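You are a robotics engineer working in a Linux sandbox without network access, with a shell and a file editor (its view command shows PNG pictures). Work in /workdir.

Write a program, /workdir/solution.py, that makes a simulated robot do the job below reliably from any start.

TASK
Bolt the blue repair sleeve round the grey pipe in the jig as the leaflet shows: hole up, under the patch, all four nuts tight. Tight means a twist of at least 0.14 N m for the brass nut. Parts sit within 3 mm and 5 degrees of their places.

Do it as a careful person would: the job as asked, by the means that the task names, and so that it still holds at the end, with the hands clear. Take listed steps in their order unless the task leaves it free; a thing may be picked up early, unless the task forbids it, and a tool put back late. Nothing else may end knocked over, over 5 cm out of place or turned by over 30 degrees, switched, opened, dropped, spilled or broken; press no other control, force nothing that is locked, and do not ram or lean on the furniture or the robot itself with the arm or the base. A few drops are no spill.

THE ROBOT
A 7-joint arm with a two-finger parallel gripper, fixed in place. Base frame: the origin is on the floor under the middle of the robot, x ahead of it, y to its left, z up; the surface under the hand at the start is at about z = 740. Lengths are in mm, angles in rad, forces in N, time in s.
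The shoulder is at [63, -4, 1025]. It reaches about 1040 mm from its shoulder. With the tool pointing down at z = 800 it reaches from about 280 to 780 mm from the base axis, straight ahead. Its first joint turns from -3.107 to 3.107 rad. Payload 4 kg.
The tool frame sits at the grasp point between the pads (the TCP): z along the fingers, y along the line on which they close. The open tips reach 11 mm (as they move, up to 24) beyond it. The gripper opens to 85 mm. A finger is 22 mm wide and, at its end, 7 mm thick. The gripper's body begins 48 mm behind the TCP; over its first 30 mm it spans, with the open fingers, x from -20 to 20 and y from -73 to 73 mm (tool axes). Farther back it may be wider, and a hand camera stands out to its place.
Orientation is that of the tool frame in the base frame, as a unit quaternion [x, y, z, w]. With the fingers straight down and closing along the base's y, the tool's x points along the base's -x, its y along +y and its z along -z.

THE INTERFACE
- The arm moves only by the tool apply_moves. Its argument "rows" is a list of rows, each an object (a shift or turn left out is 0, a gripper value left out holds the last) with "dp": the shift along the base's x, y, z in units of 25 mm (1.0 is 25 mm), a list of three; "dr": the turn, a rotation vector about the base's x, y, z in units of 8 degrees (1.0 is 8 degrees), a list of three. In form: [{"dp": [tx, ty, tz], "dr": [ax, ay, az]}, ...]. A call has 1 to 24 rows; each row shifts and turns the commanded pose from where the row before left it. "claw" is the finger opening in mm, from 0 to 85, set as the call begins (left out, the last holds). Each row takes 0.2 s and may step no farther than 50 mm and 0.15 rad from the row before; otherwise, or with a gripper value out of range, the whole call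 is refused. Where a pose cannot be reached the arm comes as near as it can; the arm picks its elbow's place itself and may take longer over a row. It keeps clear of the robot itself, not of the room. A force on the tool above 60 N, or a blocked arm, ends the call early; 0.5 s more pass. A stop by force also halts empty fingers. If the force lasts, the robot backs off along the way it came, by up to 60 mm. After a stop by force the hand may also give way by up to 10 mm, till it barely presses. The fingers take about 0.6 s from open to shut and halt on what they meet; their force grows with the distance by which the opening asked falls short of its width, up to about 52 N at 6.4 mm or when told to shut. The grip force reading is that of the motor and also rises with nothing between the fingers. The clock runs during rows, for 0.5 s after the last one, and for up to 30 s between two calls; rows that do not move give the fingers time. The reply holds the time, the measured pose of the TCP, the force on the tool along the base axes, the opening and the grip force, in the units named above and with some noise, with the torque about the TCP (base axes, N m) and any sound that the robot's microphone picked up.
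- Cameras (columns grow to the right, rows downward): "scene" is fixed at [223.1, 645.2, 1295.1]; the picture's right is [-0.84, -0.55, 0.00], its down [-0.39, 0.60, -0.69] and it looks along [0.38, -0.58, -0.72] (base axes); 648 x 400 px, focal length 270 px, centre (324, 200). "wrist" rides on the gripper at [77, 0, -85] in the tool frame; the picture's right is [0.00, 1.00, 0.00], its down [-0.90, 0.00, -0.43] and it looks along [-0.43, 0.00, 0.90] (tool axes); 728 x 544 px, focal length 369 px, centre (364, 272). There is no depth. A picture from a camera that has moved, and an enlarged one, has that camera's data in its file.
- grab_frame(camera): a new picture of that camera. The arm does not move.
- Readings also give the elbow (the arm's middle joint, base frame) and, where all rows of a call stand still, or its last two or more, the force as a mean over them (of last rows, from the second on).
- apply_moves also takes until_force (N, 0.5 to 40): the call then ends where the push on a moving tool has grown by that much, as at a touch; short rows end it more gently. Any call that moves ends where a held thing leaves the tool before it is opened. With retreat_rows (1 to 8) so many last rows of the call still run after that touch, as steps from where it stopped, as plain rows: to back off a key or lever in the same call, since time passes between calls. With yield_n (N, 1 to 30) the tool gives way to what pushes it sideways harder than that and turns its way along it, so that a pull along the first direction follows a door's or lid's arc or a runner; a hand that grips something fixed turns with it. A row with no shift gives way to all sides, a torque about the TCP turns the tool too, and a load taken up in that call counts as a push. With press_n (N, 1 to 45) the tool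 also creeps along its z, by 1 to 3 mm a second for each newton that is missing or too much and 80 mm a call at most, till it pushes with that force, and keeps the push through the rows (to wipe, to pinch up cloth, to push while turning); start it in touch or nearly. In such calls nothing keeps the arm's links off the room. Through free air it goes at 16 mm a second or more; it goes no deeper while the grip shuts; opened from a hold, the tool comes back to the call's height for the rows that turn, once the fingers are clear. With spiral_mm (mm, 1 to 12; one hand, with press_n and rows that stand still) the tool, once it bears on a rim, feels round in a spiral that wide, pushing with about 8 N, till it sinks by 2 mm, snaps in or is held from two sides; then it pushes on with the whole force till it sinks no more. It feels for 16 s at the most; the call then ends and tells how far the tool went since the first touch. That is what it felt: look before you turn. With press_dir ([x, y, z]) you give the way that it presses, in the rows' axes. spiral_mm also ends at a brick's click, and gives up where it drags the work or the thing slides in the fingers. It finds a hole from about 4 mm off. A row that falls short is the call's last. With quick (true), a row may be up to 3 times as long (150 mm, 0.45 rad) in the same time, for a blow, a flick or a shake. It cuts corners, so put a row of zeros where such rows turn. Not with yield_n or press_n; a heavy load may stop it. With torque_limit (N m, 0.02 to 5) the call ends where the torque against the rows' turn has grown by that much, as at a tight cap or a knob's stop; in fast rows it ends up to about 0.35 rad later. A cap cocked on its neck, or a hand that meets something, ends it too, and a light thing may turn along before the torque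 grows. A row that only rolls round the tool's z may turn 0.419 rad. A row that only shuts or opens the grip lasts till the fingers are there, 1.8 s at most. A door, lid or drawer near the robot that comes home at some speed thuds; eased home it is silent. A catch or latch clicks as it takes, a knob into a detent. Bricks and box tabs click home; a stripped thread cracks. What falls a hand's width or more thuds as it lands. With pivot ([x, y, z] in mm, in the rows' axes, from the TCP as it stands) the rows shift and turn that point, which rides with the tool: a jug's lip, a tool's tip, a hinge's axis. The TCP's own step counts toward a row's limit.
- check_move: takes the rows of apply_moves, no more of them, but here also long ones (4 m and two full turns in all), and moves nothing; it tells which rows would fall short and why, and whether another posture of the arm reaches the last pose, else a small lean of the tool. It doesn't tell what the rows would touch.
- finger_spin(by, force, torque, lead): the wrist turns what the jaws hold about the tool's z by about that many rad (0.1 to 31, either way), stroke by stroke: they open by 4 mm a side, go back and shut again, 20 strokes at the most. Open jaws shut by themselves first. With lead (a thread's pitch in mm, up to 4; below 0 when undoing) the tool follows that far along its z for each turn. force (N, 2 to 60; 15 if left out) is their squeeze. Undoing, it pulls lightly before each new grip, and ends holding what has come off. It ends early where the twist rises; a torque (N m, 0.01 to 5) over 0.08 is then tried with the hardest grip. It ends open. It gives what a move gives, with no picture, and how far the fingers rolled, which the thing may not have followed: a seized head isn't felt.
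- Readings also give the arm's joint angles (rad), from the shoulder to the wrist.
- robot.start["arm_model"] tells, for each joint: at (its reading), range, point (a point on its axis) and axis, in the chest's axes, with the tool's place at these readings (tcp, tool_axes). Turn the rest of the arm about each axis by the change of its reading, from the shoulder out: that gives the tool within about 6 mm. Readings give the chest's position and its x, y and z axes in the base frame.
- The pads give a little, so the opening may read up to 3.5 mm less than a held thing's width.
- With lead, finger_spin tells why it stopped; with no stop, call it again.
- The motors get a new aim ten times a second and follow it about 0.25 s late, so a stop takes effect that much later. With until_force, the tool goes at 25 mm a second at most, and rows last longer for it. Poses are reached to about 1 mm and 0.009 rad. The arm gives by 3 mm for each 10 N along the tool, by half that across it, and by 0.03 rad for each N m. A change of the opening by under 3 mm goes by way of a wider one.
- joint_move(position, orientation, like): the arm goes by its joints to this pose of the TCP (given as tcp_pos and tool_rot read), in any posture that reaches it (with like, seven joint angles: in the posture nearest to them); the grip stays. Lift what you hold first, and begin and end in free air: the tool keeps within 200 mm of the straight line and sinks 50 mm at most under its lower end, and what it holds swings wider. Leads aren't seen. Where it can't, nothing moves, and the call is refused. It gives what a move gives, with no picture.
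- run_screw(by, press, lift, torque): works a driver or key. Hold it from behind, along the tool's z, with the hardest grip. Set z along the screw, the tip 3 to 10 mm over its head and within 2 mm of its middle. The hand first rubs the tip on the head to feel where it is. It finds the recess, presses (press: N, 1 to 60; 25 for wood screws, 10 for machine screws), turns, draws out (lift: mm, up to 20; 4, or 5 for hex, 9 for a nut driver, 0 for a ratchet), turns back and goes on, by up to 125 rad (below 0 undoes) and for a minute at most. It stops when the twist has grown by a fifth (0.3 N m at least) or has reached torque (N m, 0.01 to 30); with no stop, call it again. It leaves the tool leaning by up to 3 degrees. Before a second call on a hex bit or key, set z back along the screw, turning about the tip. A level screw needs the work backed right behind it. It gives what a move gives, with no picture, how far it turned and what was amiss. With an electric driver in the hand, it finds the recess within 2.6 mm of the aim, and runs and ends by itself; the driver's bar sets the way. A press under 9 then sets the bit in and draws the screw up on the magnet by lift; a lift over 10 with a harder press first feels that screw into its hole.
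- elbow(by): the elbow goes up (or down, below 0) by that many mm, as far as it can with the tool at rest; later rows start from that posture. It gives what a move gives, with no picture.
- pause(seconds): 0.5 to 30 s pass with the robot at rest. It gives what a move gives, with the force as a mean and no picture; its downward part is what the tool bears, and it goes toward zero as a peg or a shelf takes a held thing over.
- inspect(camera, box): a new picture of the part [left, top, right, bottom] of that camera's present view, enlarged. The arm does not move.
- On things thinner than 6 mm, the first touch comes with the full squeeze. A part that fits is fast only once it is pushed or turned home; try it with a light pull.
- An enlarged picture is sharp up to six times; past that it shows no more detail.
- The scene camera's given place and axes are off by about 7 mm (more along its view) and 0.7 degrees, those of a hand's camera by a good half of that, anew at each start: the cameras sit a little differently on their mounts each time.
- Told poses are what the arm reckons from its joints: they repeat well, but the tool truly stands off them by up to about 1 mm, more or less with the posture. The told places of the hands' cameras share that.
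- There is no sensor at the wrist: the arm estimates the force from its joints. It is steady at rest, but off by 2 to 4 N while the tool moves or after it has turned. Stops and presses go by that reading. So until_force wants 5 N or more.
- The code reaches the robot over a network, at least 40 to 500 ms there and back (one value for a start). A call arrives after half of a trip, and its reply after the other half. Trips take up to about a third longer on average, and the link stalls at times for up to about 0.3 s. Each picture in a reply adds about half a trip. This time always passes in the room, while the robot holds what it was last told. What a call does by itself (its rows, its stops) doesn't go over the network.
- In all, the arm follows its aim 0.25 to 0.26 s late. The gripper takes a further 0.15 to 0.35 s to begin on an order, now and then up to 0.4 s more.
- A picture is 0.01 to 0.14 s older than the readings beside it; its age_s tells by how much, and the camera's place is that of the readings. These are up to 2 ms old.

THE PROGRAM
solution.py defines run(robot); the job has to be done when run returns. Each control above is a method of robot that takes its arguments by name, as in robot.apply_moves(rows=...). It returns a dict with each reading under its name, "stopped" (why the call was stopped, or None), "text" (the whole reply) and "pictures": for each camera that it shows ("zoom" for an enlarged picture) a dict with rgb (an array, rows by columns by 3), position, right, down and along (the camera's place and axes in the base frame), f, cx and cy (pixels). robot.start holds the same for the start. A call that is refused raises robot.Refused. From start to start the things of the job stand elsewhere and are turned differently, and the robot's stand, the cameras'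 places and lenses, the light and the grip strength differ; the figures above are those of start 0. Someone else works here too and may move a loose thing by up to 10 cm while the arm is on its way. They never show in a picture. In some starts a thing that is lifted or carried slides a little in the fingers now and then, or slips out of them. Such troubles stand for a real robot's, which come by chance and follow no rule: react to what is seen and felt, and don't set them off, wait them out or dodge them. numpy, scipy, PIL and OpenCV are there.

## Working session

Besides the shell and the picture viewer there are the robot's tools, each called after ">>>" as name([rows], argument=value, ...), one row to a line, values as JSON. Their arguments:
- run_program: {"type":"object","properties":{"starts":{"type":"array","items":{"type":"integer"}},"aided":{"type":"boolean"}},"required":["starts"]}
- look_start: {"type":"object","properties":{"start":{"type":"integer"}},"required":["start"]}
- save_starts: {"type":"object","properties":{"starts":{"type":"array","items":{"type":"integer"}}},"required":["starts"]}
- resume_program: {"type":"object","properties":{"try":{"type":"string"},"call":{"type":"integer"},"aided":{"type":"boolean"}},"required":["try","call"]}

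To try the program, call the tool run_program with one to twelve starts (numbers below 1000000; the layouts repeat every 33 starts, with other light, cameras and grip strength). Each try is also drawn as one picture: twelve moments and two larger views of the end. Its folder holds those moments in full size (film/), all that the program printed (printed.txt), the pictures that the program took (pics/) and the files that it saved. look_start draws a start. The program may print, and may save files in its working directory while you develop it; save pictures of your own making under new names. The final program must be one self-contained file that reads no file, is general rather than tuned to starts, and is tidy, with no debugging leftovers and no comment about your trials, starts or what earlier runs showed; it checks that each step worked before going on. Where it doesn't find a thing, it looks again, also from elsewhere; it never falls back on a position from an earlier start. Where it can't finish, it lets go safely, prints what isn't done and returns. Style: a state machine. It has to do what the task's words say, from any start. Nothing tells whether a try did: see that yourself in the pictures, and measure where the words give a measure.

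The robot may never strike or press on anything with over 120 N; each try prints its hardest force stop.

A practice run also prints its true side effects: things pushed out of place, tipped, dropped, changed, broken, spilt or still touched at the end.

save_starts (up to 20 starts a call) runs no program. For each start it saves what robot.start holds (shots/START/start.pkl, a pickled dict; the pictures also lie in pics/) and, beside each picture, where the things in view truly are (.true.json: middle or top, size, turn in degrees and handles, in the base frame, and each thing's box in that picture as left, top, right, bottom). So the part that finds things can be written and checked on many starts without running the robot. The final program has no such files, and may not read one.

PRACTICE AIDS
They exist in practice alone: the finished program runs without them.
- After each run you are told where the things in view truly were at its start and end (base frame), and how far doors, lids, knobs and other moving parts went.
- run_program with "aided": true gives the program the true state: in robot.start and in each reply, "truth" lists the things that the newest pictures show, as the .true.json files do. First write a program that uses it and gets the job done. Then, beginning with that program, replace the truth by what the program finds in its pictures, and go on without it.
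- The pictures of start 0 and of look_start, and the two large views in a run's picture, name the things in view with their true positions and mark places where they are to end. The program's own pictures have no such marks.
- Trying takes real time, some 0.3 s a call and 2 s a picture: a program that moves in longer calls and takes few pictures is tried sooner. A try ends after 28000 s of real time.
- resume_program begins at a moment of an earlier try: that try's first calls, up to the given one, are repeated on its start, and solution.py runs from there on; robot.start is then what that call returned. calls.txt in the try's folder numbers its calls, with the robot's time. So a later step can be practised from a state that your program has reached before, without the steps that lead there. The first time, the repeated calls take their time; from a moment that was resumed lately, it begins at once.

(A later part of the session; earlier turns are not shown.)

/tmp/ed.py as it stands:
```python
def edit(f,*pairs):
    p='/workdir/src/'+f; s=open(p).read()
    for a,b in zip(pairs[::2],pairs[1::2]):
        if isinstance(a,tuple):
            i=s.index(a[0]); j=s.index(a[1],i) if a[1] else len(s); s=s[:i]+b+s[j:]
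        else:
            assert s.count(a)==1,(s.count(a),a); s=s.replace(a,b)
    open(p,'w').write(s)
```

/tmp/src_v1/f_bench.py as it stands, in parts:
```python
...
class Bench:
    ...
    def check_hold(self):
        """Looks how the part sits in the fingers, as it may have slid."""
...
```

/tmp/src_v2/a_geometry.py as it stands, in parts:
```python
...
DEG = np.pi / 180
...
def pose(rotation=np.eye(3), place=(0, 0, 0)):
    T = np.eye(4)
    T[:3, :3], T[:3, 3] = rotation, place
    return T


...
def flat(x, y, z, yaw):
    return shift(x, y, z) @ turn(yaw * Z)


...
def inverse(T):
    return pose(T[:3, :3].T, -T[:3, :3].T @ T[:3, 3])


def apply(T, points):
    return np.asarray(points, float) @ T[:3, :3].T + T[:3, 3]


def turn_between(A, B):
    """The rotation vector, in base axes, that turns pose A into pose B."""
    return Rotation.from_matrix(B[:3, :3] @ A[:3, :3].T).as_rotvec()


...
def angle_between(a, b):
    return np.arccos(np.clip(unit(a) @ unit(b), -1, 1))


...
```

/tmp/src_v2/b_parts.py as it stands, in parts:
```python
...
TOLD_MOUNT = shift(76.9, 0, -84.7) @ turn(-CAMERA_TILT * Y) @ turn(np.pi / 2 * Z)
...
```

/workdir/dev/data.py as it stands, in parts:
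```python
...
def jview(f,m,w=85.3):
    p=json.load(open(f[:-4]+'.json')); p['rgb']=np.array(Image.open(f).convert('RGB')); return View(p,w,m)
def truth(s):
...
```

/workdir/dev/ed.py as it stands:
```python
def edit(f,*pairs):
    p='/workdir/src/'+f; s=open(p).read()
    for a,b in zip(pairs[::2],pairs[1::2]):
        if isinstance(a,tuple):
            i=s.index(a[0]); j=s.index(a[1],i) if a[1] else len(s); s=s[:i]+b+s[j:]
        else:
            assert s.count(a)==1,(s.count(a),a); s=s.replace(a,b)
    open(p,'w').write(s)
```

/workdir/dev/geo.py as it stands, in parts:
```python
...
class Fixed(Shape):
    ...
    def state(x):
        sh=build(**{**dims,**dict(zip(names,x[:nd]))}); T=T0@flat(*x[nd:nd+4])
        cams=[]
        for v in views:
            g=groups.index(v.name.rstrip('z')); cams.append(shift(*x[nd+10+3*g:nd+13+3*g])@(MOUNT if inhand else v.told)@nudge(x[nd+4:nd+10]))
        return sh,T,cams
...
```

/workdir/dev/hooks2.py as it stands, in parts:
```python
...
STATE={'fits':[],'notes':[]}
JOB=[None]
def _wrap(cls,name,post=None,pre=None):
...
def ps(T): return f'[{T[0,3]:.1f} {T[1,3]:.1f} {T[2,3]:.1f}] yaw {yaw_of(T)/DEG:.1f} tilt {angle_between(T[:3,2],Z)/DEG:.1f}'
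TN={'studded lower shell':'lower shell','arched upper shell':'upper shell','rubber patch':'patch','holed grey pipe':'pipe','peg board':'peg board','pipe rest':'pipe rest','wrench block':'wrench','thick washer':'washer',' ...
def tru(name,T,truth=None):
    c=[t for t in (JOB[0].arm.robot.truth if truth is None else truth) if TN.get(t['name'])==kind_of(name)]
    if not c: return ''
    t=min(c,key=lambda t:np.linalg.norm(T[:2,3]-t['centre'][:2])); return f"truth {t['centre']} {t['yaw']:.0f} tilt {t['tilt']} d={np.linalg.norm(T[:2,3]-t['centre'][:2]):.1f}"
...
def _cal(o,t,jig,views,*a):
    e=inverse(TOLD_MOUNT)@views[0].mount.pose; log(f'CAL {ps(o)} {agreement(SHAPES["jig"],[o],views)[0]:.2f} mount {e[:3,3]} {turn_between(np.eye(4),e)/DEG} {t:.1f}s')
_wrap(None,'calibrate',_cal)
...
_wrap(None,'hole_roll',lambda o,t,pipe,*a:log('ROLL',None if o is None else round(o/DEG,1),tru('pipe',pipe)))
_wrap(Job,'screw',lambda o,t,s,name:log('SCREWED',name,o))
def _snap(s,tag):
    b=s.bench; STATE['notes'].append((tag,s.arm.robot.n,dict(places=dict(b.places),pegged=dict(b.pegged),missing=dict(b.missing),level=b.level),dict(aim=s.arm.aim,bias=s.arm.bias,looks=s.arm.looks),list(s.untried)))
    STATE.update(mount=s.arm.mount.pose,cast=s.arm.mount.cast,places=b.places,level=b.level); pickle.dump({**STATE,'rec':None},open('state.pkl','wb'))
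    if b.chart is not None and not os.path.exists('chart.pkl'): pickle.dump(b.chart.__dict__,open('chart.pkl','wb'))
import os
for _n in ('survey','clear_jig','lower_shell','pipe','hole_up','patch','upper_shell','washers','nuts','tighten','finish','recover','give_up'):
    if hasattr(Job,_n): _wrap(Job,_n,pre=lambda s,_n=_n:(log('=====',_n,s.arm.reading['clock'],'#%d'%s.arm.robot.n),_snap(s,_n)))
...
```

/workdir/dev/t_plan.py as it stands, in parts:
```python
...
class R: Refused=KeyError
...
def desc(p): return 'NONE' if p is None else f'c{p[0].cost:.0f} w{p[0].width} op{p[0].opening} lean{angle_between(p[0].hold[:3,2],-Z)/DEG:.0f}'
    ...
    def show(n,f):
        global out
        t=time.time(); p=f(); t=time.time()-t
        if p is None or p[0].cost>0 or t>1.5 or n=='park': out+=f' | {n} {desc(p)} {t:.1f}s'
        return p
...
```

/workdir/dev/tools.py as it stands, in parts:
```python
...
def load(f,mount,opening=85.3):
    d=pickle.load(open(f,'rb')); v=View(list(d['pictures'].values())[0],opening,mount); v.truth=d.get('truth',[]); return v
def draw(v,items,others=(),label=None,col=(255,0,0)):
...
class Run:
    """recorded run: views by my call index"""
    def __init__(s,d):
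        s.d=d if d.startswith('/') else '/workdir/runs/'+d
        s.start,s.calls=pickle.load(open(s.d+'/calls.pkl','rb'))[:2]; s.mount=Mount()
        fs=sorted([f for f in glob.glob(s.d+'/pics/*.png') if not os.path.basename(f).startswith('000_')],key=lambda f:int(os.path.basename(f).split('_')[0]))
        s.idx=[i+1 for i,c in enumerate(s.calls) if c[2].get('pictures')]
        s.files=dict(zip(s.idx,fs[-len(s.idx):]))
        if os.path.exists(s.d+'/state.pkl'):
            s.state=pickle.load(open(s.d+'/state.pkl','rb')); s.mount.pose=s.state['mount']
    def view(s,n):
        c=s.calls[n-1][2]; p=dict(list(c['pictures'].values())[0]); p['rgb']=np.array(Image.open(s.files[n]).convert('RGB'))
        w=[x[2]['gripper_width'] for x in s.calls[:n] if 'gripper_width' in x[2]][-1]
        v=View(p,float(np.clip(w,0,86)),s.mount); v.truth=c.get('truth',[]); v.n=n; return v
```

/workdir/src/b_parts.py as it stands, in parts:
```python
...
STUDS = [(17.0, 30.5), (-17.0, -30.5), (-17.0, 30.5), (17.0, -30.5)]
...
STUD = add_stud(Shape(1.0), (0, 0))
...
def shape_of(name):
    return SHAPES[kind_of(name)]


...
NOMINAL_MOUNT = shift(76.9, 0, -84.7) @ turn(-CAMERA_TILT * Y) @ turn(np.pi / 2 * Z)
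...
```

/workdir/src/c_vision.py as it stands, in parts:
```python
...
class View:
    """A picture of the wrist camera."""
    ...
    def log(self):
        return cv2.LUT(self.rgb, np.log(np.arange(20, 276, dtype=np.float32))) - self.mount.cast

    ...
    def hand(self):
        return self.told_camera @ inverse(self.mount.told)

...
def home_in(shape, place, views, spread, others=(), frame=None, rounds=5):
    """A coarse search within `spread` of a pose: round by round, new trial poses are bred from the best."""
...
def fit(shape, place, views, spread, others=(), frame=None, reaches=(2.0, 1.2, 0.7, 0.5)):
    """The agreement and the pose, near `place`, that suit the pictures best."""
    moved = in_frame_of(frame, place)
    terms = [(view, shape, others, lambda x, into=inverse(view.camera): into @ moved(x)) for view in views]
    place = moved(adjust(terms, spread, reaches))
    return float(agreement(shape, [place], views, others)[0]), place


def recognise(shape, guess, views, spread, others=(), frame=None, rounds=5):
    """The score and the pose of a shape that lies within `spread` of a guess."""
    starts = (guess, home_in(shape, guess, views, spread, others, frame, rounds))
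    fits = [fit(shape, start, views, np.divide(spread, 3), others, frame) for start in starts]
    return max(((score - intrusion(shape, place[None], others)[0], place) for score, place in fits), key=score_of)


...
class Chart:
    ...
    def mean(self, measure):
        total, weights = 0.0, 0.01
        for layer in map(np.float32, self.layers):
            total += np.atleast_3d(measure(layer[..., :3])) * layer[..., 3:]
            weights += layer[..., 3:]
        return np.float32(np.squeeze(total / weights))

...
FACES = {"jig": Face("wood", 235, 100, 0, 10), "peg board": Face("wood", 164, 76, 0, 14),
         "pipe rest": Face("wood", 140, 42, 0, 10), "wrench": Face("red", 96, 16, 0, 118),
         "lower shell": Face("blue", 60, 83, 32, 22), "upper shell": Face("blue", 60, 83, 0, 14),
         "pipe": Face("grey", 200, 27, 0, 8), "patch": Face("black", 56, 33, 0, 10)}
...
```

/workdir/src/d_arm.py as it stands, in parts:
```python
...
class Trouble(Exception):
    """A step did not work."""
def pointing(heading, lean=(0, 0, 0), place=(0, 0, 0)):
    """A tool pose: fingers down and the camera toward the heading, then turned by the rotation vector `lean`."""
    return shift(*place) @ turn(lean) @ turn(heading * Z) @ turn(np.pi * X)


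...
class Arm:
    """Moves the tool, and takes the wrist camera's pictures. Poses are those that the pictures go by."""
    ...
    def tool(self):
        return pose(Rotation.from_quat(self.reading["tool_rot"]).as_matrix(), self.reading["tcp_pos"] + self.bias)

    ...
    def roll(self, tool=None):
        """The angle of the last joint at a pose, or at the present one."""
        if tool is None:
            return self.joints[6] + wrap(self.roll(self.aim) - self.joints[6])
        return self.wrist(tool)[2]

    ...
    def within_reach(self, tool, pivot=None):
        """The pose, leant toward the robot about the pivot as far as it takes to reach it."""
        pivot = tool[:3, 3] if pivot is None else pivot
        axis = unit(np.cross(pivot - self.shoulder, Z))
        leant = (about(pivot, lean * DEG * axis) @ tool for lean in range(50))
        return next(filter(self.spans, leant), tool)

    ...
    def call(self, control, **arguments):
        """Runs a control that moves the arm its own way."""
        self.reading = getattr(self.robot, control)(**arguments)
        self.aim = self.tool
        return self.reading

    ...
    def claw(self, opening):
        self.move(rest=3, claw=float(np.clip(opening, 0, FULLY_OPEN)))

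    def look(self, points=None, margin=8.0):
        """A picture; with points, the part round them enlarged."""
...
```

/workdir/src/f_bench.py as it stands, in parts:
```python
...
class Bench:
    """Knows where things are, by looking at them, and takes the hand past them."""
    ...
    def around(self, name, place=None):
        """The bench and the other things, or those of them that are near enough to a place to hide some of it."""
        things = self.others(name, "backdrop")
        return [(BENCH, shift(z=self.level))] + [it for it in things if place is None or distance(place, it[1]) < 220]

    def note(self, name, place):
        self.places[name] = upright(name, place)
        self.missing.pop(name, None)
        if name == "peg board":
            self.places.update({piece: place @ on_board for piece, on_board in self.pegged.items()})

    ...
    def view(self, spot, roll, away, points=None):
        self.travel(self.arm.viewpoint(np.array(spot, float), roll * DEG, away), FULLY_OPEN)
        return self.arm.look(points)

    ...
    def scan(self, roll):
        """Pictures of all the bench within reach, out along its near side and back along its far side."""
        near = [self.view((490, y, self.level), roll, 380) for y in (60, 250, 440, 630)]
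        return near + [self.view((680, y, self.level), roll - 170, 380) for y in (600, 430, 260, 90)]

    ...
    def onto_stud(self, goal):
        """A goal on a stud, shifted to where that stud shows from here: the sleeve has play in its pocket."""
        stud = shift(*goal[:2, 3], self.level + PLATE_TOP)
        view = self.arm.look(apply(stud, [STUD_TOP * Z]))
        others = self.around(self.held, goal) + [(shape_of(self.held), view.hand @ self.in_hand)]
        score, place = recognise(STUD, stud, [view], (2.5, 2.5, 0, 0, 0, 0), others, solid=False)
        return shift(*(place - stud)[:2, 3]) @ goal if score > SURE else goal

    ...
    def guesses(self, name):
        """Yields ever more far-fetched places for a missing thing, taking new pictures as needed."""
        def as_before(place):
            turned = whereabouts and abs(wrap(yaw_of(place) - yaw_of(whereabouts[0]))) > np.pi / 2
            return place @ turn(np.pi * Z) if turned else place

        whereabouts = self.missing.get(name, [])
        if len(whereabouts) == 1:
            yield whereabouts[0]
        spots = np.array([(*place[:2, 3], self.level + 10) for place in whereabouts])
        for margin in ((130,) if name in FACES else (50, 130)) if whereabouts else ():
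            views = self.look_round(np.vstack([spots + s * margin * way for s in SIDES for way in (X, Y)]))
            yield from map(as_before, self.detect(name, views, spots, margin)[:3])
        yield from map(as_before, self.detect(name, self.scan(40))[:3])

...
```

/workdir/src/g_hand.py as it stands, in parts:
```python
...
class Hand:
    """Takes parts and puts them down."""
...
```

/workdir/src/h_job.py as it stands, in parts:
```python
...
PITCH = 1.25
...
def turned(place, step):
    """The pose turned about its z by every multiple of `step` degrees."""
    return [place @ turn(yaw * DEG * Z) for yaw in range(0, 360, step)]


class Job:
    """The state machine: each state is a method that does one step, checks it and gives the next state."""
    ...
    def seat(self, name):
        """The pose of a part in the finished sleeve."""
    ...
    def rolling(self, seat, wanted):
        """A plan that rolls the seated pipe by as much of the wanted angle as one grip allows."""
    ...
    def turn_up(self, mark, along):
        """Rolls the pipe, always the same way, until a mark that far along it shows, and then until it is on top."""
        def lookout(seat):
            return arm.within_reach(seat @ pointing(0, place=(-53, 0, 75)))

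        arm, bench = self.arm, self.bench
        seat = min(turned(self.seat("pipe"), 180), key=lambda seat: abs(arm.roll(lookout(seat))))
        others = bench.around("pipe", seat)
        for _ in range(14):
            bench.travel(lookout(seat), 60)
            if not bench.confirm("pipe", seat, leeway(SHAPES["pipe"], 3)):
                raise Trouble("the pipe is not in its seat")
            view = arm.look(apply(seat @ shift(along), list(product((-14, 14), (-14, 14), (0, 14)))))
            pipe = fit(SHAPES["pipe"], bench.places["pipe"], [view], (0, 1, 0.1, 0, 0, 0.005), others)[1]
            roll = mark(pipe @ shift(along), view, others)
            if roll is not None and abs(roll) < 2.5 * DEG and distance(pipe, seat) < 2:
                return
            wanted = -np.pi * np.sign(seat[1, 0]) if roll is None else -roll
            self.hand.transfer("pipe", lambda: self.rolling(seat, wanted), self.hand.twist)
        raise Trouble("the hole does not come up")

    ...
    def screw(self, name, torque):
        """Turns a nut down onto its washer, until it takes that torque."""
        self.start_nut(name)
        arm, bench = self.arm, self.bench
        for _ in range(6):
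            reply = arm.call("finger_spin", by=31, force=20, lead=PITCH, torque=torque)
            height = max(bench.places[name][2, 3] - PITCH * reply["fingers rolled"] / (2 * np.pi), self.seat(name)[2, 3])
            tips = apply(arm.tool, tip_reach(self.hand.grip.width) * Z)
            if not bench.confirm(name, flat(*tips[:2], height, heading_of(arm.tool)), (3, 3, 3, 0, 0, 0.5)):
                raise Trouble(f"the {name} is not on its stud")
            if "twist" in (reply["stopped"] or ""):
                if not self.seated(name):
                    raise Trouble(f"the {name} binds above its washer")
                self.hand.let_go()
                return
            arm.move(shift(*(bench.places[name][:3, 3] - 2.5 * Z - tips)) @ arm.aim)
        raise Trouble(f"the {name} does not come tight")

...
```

```bash
cd /workdir && cat dev/t_plan.py dev/t_seam.py dev/show.py dev/x3.py dev/sc.py dev/jt.py; ls runs/010_start34 | head -20; du -sh runs
```

```text
from data import *
# offline planning on the true layouts
J={0:(605,280),1:(555,230),2:(655,230),3:(705,280),4:(655,280),5:(705,230),6:(655,280),7:(655,380),8:(555,230),9:(555,330),10:(605,380),11:(555,180),12:(655,330),13:(605,280),14:(655,280),15:(655,330),18:(655,230),19:(655,230),20:(705,230)}
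class R: Refused=KeyError
def world(s):
    r=R(); r.start=pickle.load(open(f'/workdir/shots/{s}/start.pkl','rb')); job=Job(r); b=job.bench
    th=truth(s)
    b.places['jig']=flat(*J[s],740,np.pi/2)
    for n,t in th.items():
        if n!='leaflet': b.places[n]=flat(*t['centre'][:2],max(753.4,t['centre'][2]) if n=='pipe' else 740+standing(n),t['yaw']*DEG)
    for w,n,x in zip(WASHERS,NUTS,PEGS): b.pegged[w]=flat(x,20,PEG_SHOULDER+1.5,np.pi/2); b.pegged[n]=flat(x,-20,PEG_SHOULDER+5,np.pi/2)
    b.note('peg board',b.places['peg board'])
    back=max(apply(place, shape.wire)[:, 0].max() for shape, place in b.others("wrench")); b.note('backdrop',shift(max(J[s][0]+120,back+15),J[s][1],740))
    if s in S8:
        wide,close,tr,_=survey(f'008_start{s}'); b.chart=Chart(wide+close[::2],740,[place[:3, 3] for _, place in b.others("backdrop")], 60)
    job.arm.aim=pointing(1.5,place=(500,200,900))
    return job,b
def desc(p): return 'NONE' if p is None else f'c{p[0].cost:.0f} w{p[0].width} op{p[0].opening} lean{angle_between(p[0].hold[:3,2],-Z)/DEG:.0f}'
if __name__=='__main__':
  for s in map(int,sys.argv[1:]):
    job,b=world(s); out=f'{s}'
    def show(n,f):
        global out
        t=time.time(); p=f(); t=time.time()-t
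        if p is None or p[0].cost>0 or t>1.5 or n=='park': out+=f' | {n} {desc(p)} {t:.1f}s'
        return p
    if s in (8,13,20): p=show('park',lambda:job.parking('pipe')); b.note('pipe',p[1]); out+=f' at {p[1][:3,3]}'
    if s==18: b.note('pipe',b.places['pipe rest']@shift(20,0,REST_HEIGHT))
    for n in PARTS+WASHERS+NUTS:
        seat=job.seat(n); f=(lambda:job.spinning(n,turned(raised(seat,THREAD),15))) if n in NUTS else lambda:job.seating(n)
        p=show(n,f)
        if p is None and b.chart:
            p=show('park',lambda:job.parking(n))
            if p: b.note(n,p[1]); out+=f' at {p[1][:2,3]}'; show(n,f)
        b.pegged.pop(n,None); b.note(n,seat)
        if n=='pipe': 
            for w in (3,-3): p=job.rolling(w); out+=f' roll {turn_between(seat,p[1])@seat[:3,0]/DEG if p else 0:.0f}'
    for n in NUTS: show('re-'+n,lambda:job.spinning(n,[b.places[n]]))
    print(out,flush=True)
from tools import *
import re
def cases(run):
  for d in sorted(glob.glob(f'/workdir/runs/{run}*')):
    r=Run(d); r.mount.cast=r.state['cast']; L=open(d+'/log.txt').read().split('\n')
    P=[n for n in r.state['notes'] if n[0]=='hole_up'][0][2]; lo=P['places']['lower shell']; seat=flat(*lo[:2,3],P['level']+32.4,yaw_of(lo)); oth=[(SHAPES[k],P['places'][k]) for k in('jig','lower shell')]
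    for i,l in enumerate(L):
        if l.startswith('ROLL') and 'None' not in l:
            n=int(re.search(r'#(\d+)',L[i-1])[1]); v=r.view(n); t=[t for t in v.truth if 'grey pipe' in t['name']][0]
            if t['tilt']<25:
                sc,T=fit(SHAPES['pipe'],seat,[v],(0,1,0.1,0,0,0.005),oth); yield d[-2:],v,T,oth,t['tilt']
if __name__=='__main__':
    rows=[];Pf=[]
    for d,v,T,oth,tt in cases('010'):
        a=hole_roll(T,[v],oth); print(d,round(a/DEG,1),tt,end='; ')
        x,roll=np.meshgrid(np.arange(-18,18,.25),a+np.arange(-40,40.1,.5)*DEG)
        pts=apply(T,np.dstack([x,-PIPE_RADIUS*np.sin(roll),PIPE_RADIUS*np.cos(roll)])); im=sample(v.log,v.project(pts)).mean(2)
        p=np.median(np.diff(im,axis=0),axis=1); Pf.append(p)
    Pf=np.array(Pf); np.save('/tmp/seam.npy',Pf)
    im=np.hstack([128+np.cumsum(Pf,1)*300-np.cumsum(Pf,1)[:,80:81]*300,128+Pf*4000]); cv2.imwrite('/workdir/pics/m.png',cv2.resize(np.clip(im,0,255).astype(np.uint8),None,fx=4,fy=20,interpolation=cv2.INTER_NEAREST))
from tools import *
# show.py cols scale run:n,n,n run:n ...
cols=int(sys.argv[1]); sc=float(sys.argv[2]); ims=[]
for a in sys.argv[3:]:
    d,ns=a.split(':'); r=Run(d)
    for n in ns.split(','):
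        n=int(n); n=max(i for i in r.idx if i<=n)
        im=np.array(Image.open(r.files[n]).convert('RGB')); v=r.view(n)
        for (k,name,T,s) in getattr(r,'state',{}).get('fits',[]):
            if n in k:
                for p in visible_edges(v,shape_of(name),inverse(v.camera)@T,())[1]: cv2.circle(im,tuple(np.round(p*16).astype(int).tolist()),int(12/sc),(255,0,0),-1,cv2.LINE_AA,4)
                cv2.putText(im,f'{name} {s:.2f}',(4,535),0,.7,(255,0,255),2)
        cv2.putText(im,f'{d} #{n}',(4,20),0,.7,(255,0,255),2); ims.append(im)
sheet(ims,cols,'/workdir/pics/m.png',sc)

# dev: after the job, measure how tight the nuts are
_fin=Job.finish
def finish(s):
    arm=s.arm
    for name,cap in (('nut 1',0.4),('nut 3',3.0 if abs(s.bench.places['jig'][0,3]-555)<10 and s.bench.places['jig'][1,3]<200 else 0.4)):
        s.start_nut(name); arm.claw(0); h0=heading_of(arm.tool); t0=arm.reading['wrist_torque'][2]; curve=[]
        for k in range(40):
            arm.follow([arm.aim@turn((0.012 if k<12 else 0.05)*Z)],rest=2)
            t=arm.reading['wrist_torque'][2]-t0; curve.append((round(float(wrap(h0-heading_of(arm.tool))),3),round(float(t),3)))
            if abs(t)>cap or abs(arm.roll(arm.tool))>2.9: break
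        log('TORQUE',name,curve)
        s.hand.let_go()
    return _fin(s)
Job.finish=finish
import glob,re,sys,numpy as np,collections
S=collections.defaultdict(list)
for f in [f for a in sys.argv[1:] for f in glob.glob(f'/workdir/runs/{a}*/log.txt')]:
    for l in open(f):
        m=re.match(r'(CONFIRM|EXAMINE) ([a-z ]+?)(?: \d)? (?:True|False) (\S+)',l)
        if m: S[m[2],m[1]].append(float(m[3]))
        m=re.match(r'(HOLD)\S* ([a-z ]+?)(?: \d)? \[([^\]]*)\]',l)
        if m and m[3]: S[m[2],m[1]].append(max(map(float,m[3].split())))
for k in sorted(S): v=np.sort(S[k]); print(k,len(v),v[:8],np.median(v))
from tools import *
for d in sys.argv[1:]:
    r=Run(d); q=np.array([c[2]['joint angles'] for c in r.calls if 'joint angles' in c[2]])
    print(d,'min',q.min(0),'max',q.max(0))
calls.pkl
calls.txt
chart.pkl
film
film.png
log.txt
pics
printed.txt
solution.py
state.pkl
1.8G	runs
```

```bash
cd /workdir/dev && export OMP_NUM_THREADS=1 OPENBLAS_NUM_THREADS=1 && python3 - <<'E'
from ed import edit
edit('f_bench.py',
'''        others = self.around(self.held, goal) + [(shape_of(self.held), view.hand @ self.in_hand)]
        score, place = recognise(STUD, stud, [view], (2.5, 2.5, 0, 0, 0, 0), others, solid=False)
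''','''        others = self.around("lower shell", goal) + [(shape_of(self.held), view.hand @ self.in_hand)]
        spread = np.array([2.5, 2.5, 0, 0, 0, 0])
        score, place = fit(STUD, home_in(STUD, stud, [view], spread, others), [view], spread / 3, others)
''')
edit('h_job.py',
'''            height = max(bench.places[name][2, 3] - PITCH * reply["fingers rolled"] / (2 * np.pi), self.seat(name)[2, 3])
''','''            turns = reply["fingers rolled"] / (2 * np.pi)
            height = max(bench.places[name][2, 3] - PITCH * turns, self.seat(name)[2, 3])
''')
import re
s=open('hooks2.py').read()
s=s.replace('inverse(TOLD_MOUNT)','inverse(views[0].mount.told)').replace(',looks=s.arm.looks',',told=s.arm.mount.told')
s=s.replace("STATE.update(mount=s.arm.mount.pose,","STATE.update(told=s.arm.mount.told,mount=s.arm.mount.pose,")
s=s.replace("_wrap(Job,'screw',lambda o,t,s,name:log('SCREWED',name,o))","""_wrap(None,'seam_roll',lambda o,t,pipe,*a:log('SEAM',None if o is None else round(o/DEG,1),tru('pipe',pipe),'#%d'%STATE['last']))
_wrap(Job,'screw',lambda o,t,s,name,tq:log('SCREWED',name,tq))
_wrap(None,'fit',lambda o,t,*a,**k:STATE.update(fit=o))
def _stud(o,t,s,goal):
    sc,T=STATE['fit']; STATE['fits'].append(([STATE['last']],'stud',T,sc))
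    lo=[x for x in s.arm.robot.truth if x['name']=='studded lower shell']; tr=''
    if lo:
        P=apply(flat(*lo[0]['centre'],lo[0]['yaw']*DEG),[(*q,0) for q in STUDS])[:,:2]-o[:2,3]; tr=P[np.linalg.norm(P,axis=1).argmin()]
    log(f'STUD {sc:.2f} shift {(T-goal)[:2,3]} truth-found {tr} #{STATE["last"]}')
_wrap(Bench,'onto_stud',_stud)
_wrap(Arm,'register',lambda o,t,s,v:log('REGISTER bias',s.bias,'told',(s.mount.told-NOMINAL_MOUNT)[:3,3]))""")
s=s.replace("'nuts','tighten'","'nuts','true_up','tighten'")
open('hooks2.py','w').write(s)
s=open('tools.py').read()
s=s.replace("v=View(list(d['pictures'].values())[0],opening,mount)","v=View(list(d['pictures'].values())[0],None,opening,mount)")
s=s.replace("s.mount.pose=s.state['mount']","s.mount.pose=s.state['mount']; s.mount.told=s.state.get('told',NOMINAL_MOUNT); s.mount.cast=s.state['cast'] if 'cast' in s.state else s.mount.cast")
s=s.replace("v=View(p,float(np.clip(w,0,86)),s.mount)","r=[x[2] for x in s.calls[:n] if 'tcp_pos' in x[2]][-1]; v=View(p,pose(Rotation.from_quat(r['tool_rot']).as_matrix(),r['tcp_pos']),float(np.clip(w,0,86)),s.mount)")
s+="SHAPES['stud']=STUD\n"
open('tools.py','w').write(s)
s=open('data.py').read().replace('View(p,w,m)','View(p,None,w,m)'); open('data.py','w').write(s)
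s=open('t_plan.py').read().replace('job.rolling(w)','job.rolling(min(turned(seat,180),key=lambda q:abs(job.arm.roll(job.arm.within_reach(q@pointing(0,place=(-53,0,75)))))),w)').replace("turn_between(seat,p[1])@seat[:3,0]/DEG if p else 0:.0f}'","angle_between(p[1][:3,2],Z)/DEG if p else 0:.0f}({desc(p)})'").replace("for w in (3,-3): p=job.rolling(min(turned(seat,180),key=lambda q:abs(job.arm.roll(job.arm.within_reach(q@pointing(0,place=(-53,0,75)))))),w)","seat=min(turned(seat,180),key=lambda q:abs(job.arm.roll(job.arm.within_reach(q@pointing(0,place=(-53,0,75)))))); b.note(n,seat)\n            for w in (-3*np.sign(seat[1,0]),3*np.sign(seat[1,0])): p=job.rolling(seat,w)")
s=s.replace("    print(out,flush=True)","    show('true',lambda:job.rolling(b.places['pipe'],0.13)); print(out,flush=True)")
open('t_plan.py','w').write(s)
E
grep -n "TOLD_MOUNT" /tmp/src_v2/*.py | head -3; cd .. && ./build.sh && cd dev && ls ../shots | tr '\n' ' '; time python3 t_plan.py 0 1 2 3 4 5 6 7 8 9 10 11 12 13 14 15 18 19 20
```

```text
/tmp/src_v2/b_parts.py:192:TOLD_MOUNT = shift(76.9, 0, -84.7) @ turn(-CAMERA_TILT * Y) @ turn(np.pi / 2 * Z)
/tmp/src_v2/c_vision.py:31:        self.pose = TOLD_MOUNT
/tmp/src_v2/c_vision.py:50:        self.hand = pose(axes, picture["position"]) @ inverse(TOLD_MOUNT)
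0 1 10 11 12 13 14 15 16 17 18 19 2 20 3 4 5 6 7 8 9 0 | pipe c0 w26.8 op34.8 lean0 1.6s roll 50(c18 w26.8 op34.8 lean15) roll 50(c21 w26.8 op34.8 lean35) | true c7 w26.8 op34.8 lean0 0.0s
1 | lower shell c4 w59.6 op67.6 lean2 0.0s roll 60(c24 w26.8 op34.8 lean30) roll 60(c24 w26.8 op34.8 lean30) | upper shell c10 w60 op68 lean0 0.0s | true c7 w26.8 op34.8 lean0 0.0s
2 roll 30(c13 w26.8 op34.8 lean10) roll 30(c14 w26.8 op34.8 lean15) | true c7 w26.8 op34.8 lean0 0.0s
3 | pipe c1 w26.8 op34.8 lean0 0.8s roll 30(c12 w26.8 op34.8 lean5) roll 30(c15 w26.8 op34.8 lean25) | patch c61 w32 op36.5 lean20 0.2s | upper shell c4 w76.3 op84.3 lean2 0.0s | washer 2 c4 w18.7 op26.7 lean2 0.3s | washer 4 c8 w18.7 op26.7 lean4 0.7s | nut 2 c20 w13 op21 lean2 0.1s | nut 4 c40 w13 op21 lean4 0.3s | re-nut 2 c20 w13 op21 lean2 0.0s | re-nut 4 c40 w13 op21 lean4 0.0s | true c8 w26.8 op34.8 lean5 0.0s
4 | pipe c5 w26.8 op34.8 lean15 0.8s roll 40(c15 w26.8 op34.8 lean15) roll 40(c17 w26.8 op34.8 lean25) | patch c32 w32 op40 lean9 0.1s | true c7 w26.8 op34.8 lean0 0.0s
5 roll 30(c11 w26.8 op34.8 lean0) roll 30(c16 w26.8 op34.8 lean30) | upper shell c32 w80.6 op85.0 lean9 0.1s | nut 4 c20 w13 op21 lean2 0.1s | re-nut 4 c20 w13 op21 lean2 0.0s | true c8 w26.8 op34.8 lean5 0.0s
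6 | pipe c19 w26.8 op31.3 lean5 3.4s roll 40(c15 w26.8 op34.8 lean15) roll 40(c17 w26.8 op34.8 lean25) | true c7 w26.8 op34.8 lean0 0.0s
7 | pipe c2 w26.8 op34.8 lean5 0.8s roll 40(c14 w26.8 op34.8 lean5) roll 40(c19 w26.8 op34.8 lean35) | washer 2 c4 w18.7 op26.7 lean2 0.3s | washer 4 c8 w18.7 op26.7 lean4 0.7s | nut 2 c20 w13 op21 lean2 0.1s | nut 4 c40 w13 op21 lean4 0.3s | re-nut 2 c20 w13 op21 lean2 0.0s | re-nut 4 c40 w13 op21 lean4 0.0s | true c7 w26.8 op34.8 lean0 0.0s
8 | park c0 w26.8 op34.8 lean0 0.9s at [540.   430.   767.45] | lower shell c8 w59.6 op67.6 lean4 0.0s roll 60(c24 w26.8 op34.8 lean30) roll 60(c24 w26.8 op34.8 lean30) | true c7 w26.8 op34.8 lean0 0.0s
9 roll 50(c19 w26.8 op34.8 lean30) roll 50(c18 w26.8 op34.8 lean20) | true c7 w26.8 op34.8 lean0 0.0s
10 | pipe c5 w26.8 op34.8 lean15 0.7s roll 40(c13 w26.8 op34.8 lean0) roll 40(c17 w26.8 op34.8 lean25) | true c8 w26.8 op34.8 lean5 0.0s
11 | lower shell c4 w59.6 op67.6 lean2 0.0s roll 50(c20 w26.8 op34.8 lean35) roll 50(c17 w26.8 op34.8 lean15) | true c7 w26.8 op34.8 lean0 0.0s
12 roll 40(c13 w26.8 op34.8 lean0) roll 40(c18 w26.8 op34.8 lean30) | true c8 w26.8 op34.8 lean5 0.0s
13 | park c3 w26.8 op34.8 lean0 0.9s at [590.   480.   767.45] | pipe c3 w26.8 op34.8 lean0 0.7s roll 50(c18 w26.8 op34.8 lean15) roll 50(c21 w26.8 op34.8 lean35) | true c7 w26.8 op34.8 lean0 0.0s
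14 | pipe c1 w26.8 op34.8 lean0 0.7s roll 40(c15 w26.8 op34.8 lean15) roll 40(c17 w26.8 op34.8 lean25) | true c7 w26.8 op34.8 lean0 0.0s
15 | pipe c2 w26.8 op34.8 lean5 0.7s roll 40(c16 w26.8 op34.8 lean10) roll 40(c19 w26.8 op34.8 lean40) | patch NONE 0.1s | park c100 w56 op64 lean45 0.5s at [431. 368.] | true c7 w26.8 op34.8 lean0 0.0s
18 roll 30(c13 w26.8 op34.8 lean10) roll 30(c14 w26.8 op34.8 lean15) | true c7 w26.8 op34.8 lean0 0.0s
19 roll 30(c12 w26.8 op34.8 lean5) roll 30(c14 w26.8 op34.8 lean20) | true c7 w26.8 op34.8 lean0 0.0s
20 | park c3 w26.8 op34.8 lean0 0.9s at [690.   430.   767.45] | pipe c3 w26.8 op34.8 lean0 0.7s roll 30(c12 w26.8 op34.8 lean5) roll 30(c15 w26.8 op34.8 lean25) | nut 4 c20 w13 op21 lean2 0.1s | re-nut 4 c20 w13 op21 lean2 0.0s | true c7 w26.8 op34.8 lean0 0.0s
real	3m7.806s
user	3m5.979s
sys	0m0.416s
```

```bash
cd /workdir/dev && export OMP_NUM_THREADS=1 OPENBLAS_NUM_THREADS=1 && python3 - <<'E'
from ed import edit
edit('f_bench.py',
'''        whereabouts = self.missing.get(name, [])
''','''        whereabouts, count = self.missing.get(name, []), 3 if name in FACES else 7
''',
"views, spots, margin)[:3])","views, spots, margin)[:count])",
"self.scan(40))[:3])","self.scan(40))[:count])")
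edit('h_job.py',"for _ in range(14):","for _ in range(18):")
import json,glob
L={}
for s in range(21):
    d={}
    for f in glob.glob(f'/workdir/shots/{s}/pics/*.true.json'):
        j=json.load(open(f)); j=j if isinstance(j,list) else j.get('things',j)
        for t in j:
            if t['name'] in('holed grey pipe','studded lower shell','arched upper shell','peg board'): d[t['name']]=[round(x) for x in t['centre'][:2]]
    L[s]=d
open('layouts.py','w').write('\nLAYOUTS='+repr(L)+'''
def layout(robot):
    tr={t['name']:t['centre'][:2] for t in robot.start.get('truth',[])}
    return min(LAYOUTS,key=lambda s:np.mean([np.linalg.norm(np.subtract(tr[n],c)) for n,c in LAYOUTS[s].items() if n in tr] or [1e9]))
''')
print([len(v) for v in L.values()])
E
cat > x4.py <<'E'

# dev: injected drops, and a last look after a pause
DROPS={2:{'lower shell':.5,'washer 2':.5},9:{'pipe':.5,'nut 1':.6},10:{'patch':.5,'washer 1':.2},12:{'upper shell':.5,'nut 3':.3},18:{'nut 2':.9,'washer 3':.85}}
_fly=Arm.fly
def fly(s,poses,**o):
    poses=list(poses); j=JOB[0]; d=DROPS.get(layout(s.robot),{})
    if j.bench.held in d and len(poses)>2:
        k=max(1,int(d.pop(j.bench.held)*len(poses))); _fly(s,poses[:k]); log('INJECT drop',j.bench.held,s.tool[:3,3])
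        s.claw(j.hand.grip.width+9); s.claw(j.hand.grip.width-8); raise Trouble('injected drop')
    _fly(s,poses,**o)
Arm.fly=fly
_fin=Job.finish
def finish(s):
    _fin(s)
    for k in range(3):
        v=s.arm.look(); log('FINAL',[(t['name'][-5:],t['tilt']) for t in v.truth if t['name'] in('holed grey pipe','rubber patch','arched upper shell','studded lower shell')])
        if k<2: s.arm.call('pause',seconds=30)
Job.finish=finish
E
cat >> hooks2.py <<'E'
_cv=np.convolve
def _conv(*a,**k):
    o=_cv(*a,**k); log('seam match',round(float(o.max()),4)); return o
np.convolve=_conv
E
cd .. && ./build.sh dev/hooks.py dev/layouts.py dev/x4.py dev/hooks2.py && cat > dev/t_hold.py <<'E'
from tools import *
import re
# check_hold on recorded pictures; guess = what the run had before
class A: pass
for d in sys.argv[1:]:
    r=Run(d); L=open(r.d+'/log.txt').read().split('\n'); out=[]
    ns={int(re.search(r'#(\d+)',l)[1]) for l in L if l.startswith('HOLD ')}
    last={}
    for k,name,T,s in r.state['fits']:
        if k[-1] not in ns: continue
        v=r.view(k[-1]); arm=A(); arm.tool=v.hand; arm.opening=[x[2]['gripper_width'] for x in r.calls[:k[-1]] if 'gripper_width' in x[2]][-1]; arm.reading={'gripper_force':50}; arm.look=lambda *a:v
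        b=Bench(arm); P=[n for n in r.state['notes'] if n[1]<=k[-1]][-1][2]; b.places=P['places']; b.level=P['level']; b.held=name; H=b.in_hand=last.get(name,inverse(v.hand)@T)
        try: Hand(b).check_hold(); m=np.linalg.norm((b.in_hand-H)[:3,3]); a=np.linalg.norm(turn_between(H,b.in_hand))/DEG
        except Trouble: m=a=99
        last[name]=b.in_hand
        if m>0.6 or a>2: out.append(f'{name}#{k[-1]} {m:.1f}mm {a:.1f}')
    print(d,len(ns),out,flush=True)
E
cd dev; time python3 t_hold.py 010_start34 010_start36 010_start48
```

```text
[4, 4, 4, 4, 4, 3, 4, 3, 4, 4, 3, 4, 3, 4, 3, 3, 4, 4, 4, 3, 4]
010_start34 52 ['pipe#90 3.1mm 1.5', 'pipe#106 2.2mm 1.7', 'pipe#122 1.1mm 0.2', 'washer 3#226 1.0mm 0.4', 'washer 3#232 0.3mm 4.6']
010_start36 63 ['pipe#90 99.0mm 99.0', 'pipe#92 99.0mm 99.0', 'pipe#95 99.0mm 99.0', 'pipe#106 99.0mm 99.0', 'pipe#108 99.0mm 99.0', 'pipe#111 99.0mm 99.0', 'pipe#122 99.0mm 99.0', 'pipe#124 99.0mm 99.0', 'pipe#127 99.0mm 99.0', 'pipe#138 99.0mm 99.0', 'pipe#140 99.0mm 99.0', 'pipe#143 99.0mm 99.0', 'pipe#154 99.0mm 99.0', 'pipe#156 99.0mm 99.0', 'pipe#159 99.0mm 99.0', 'pipe#170 99.0mm 99.0', 'pipe#172 99.0mm 99.0', 'pipe#175 99.0mm 99.0', 'patch#201 4.6mm 12.0', 'patch#215 0.6mm 0.3', 'patch#237 2.5mm 7.1', 'washer 1#278 0.8mm 1.5', 'washer 2#291 0.7mm 0.4', 'washer 3#307 0.7mm 0.4', 'washer 4#323 1.0mm 0.5']
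010_start48 47 ['pipe#85 12.1mm 11.3', 'pipe#96 31.1mm 25.4', 'patch#143 99.0mm 99.0', 'patch#146 11.8mm 0.6', 'washer 3#208 0.7mm 0.5', 'washer 4#224 0.6mm 1.4']
real	1m18.394s
user	1m14.826s
sys	0m3.532s
```

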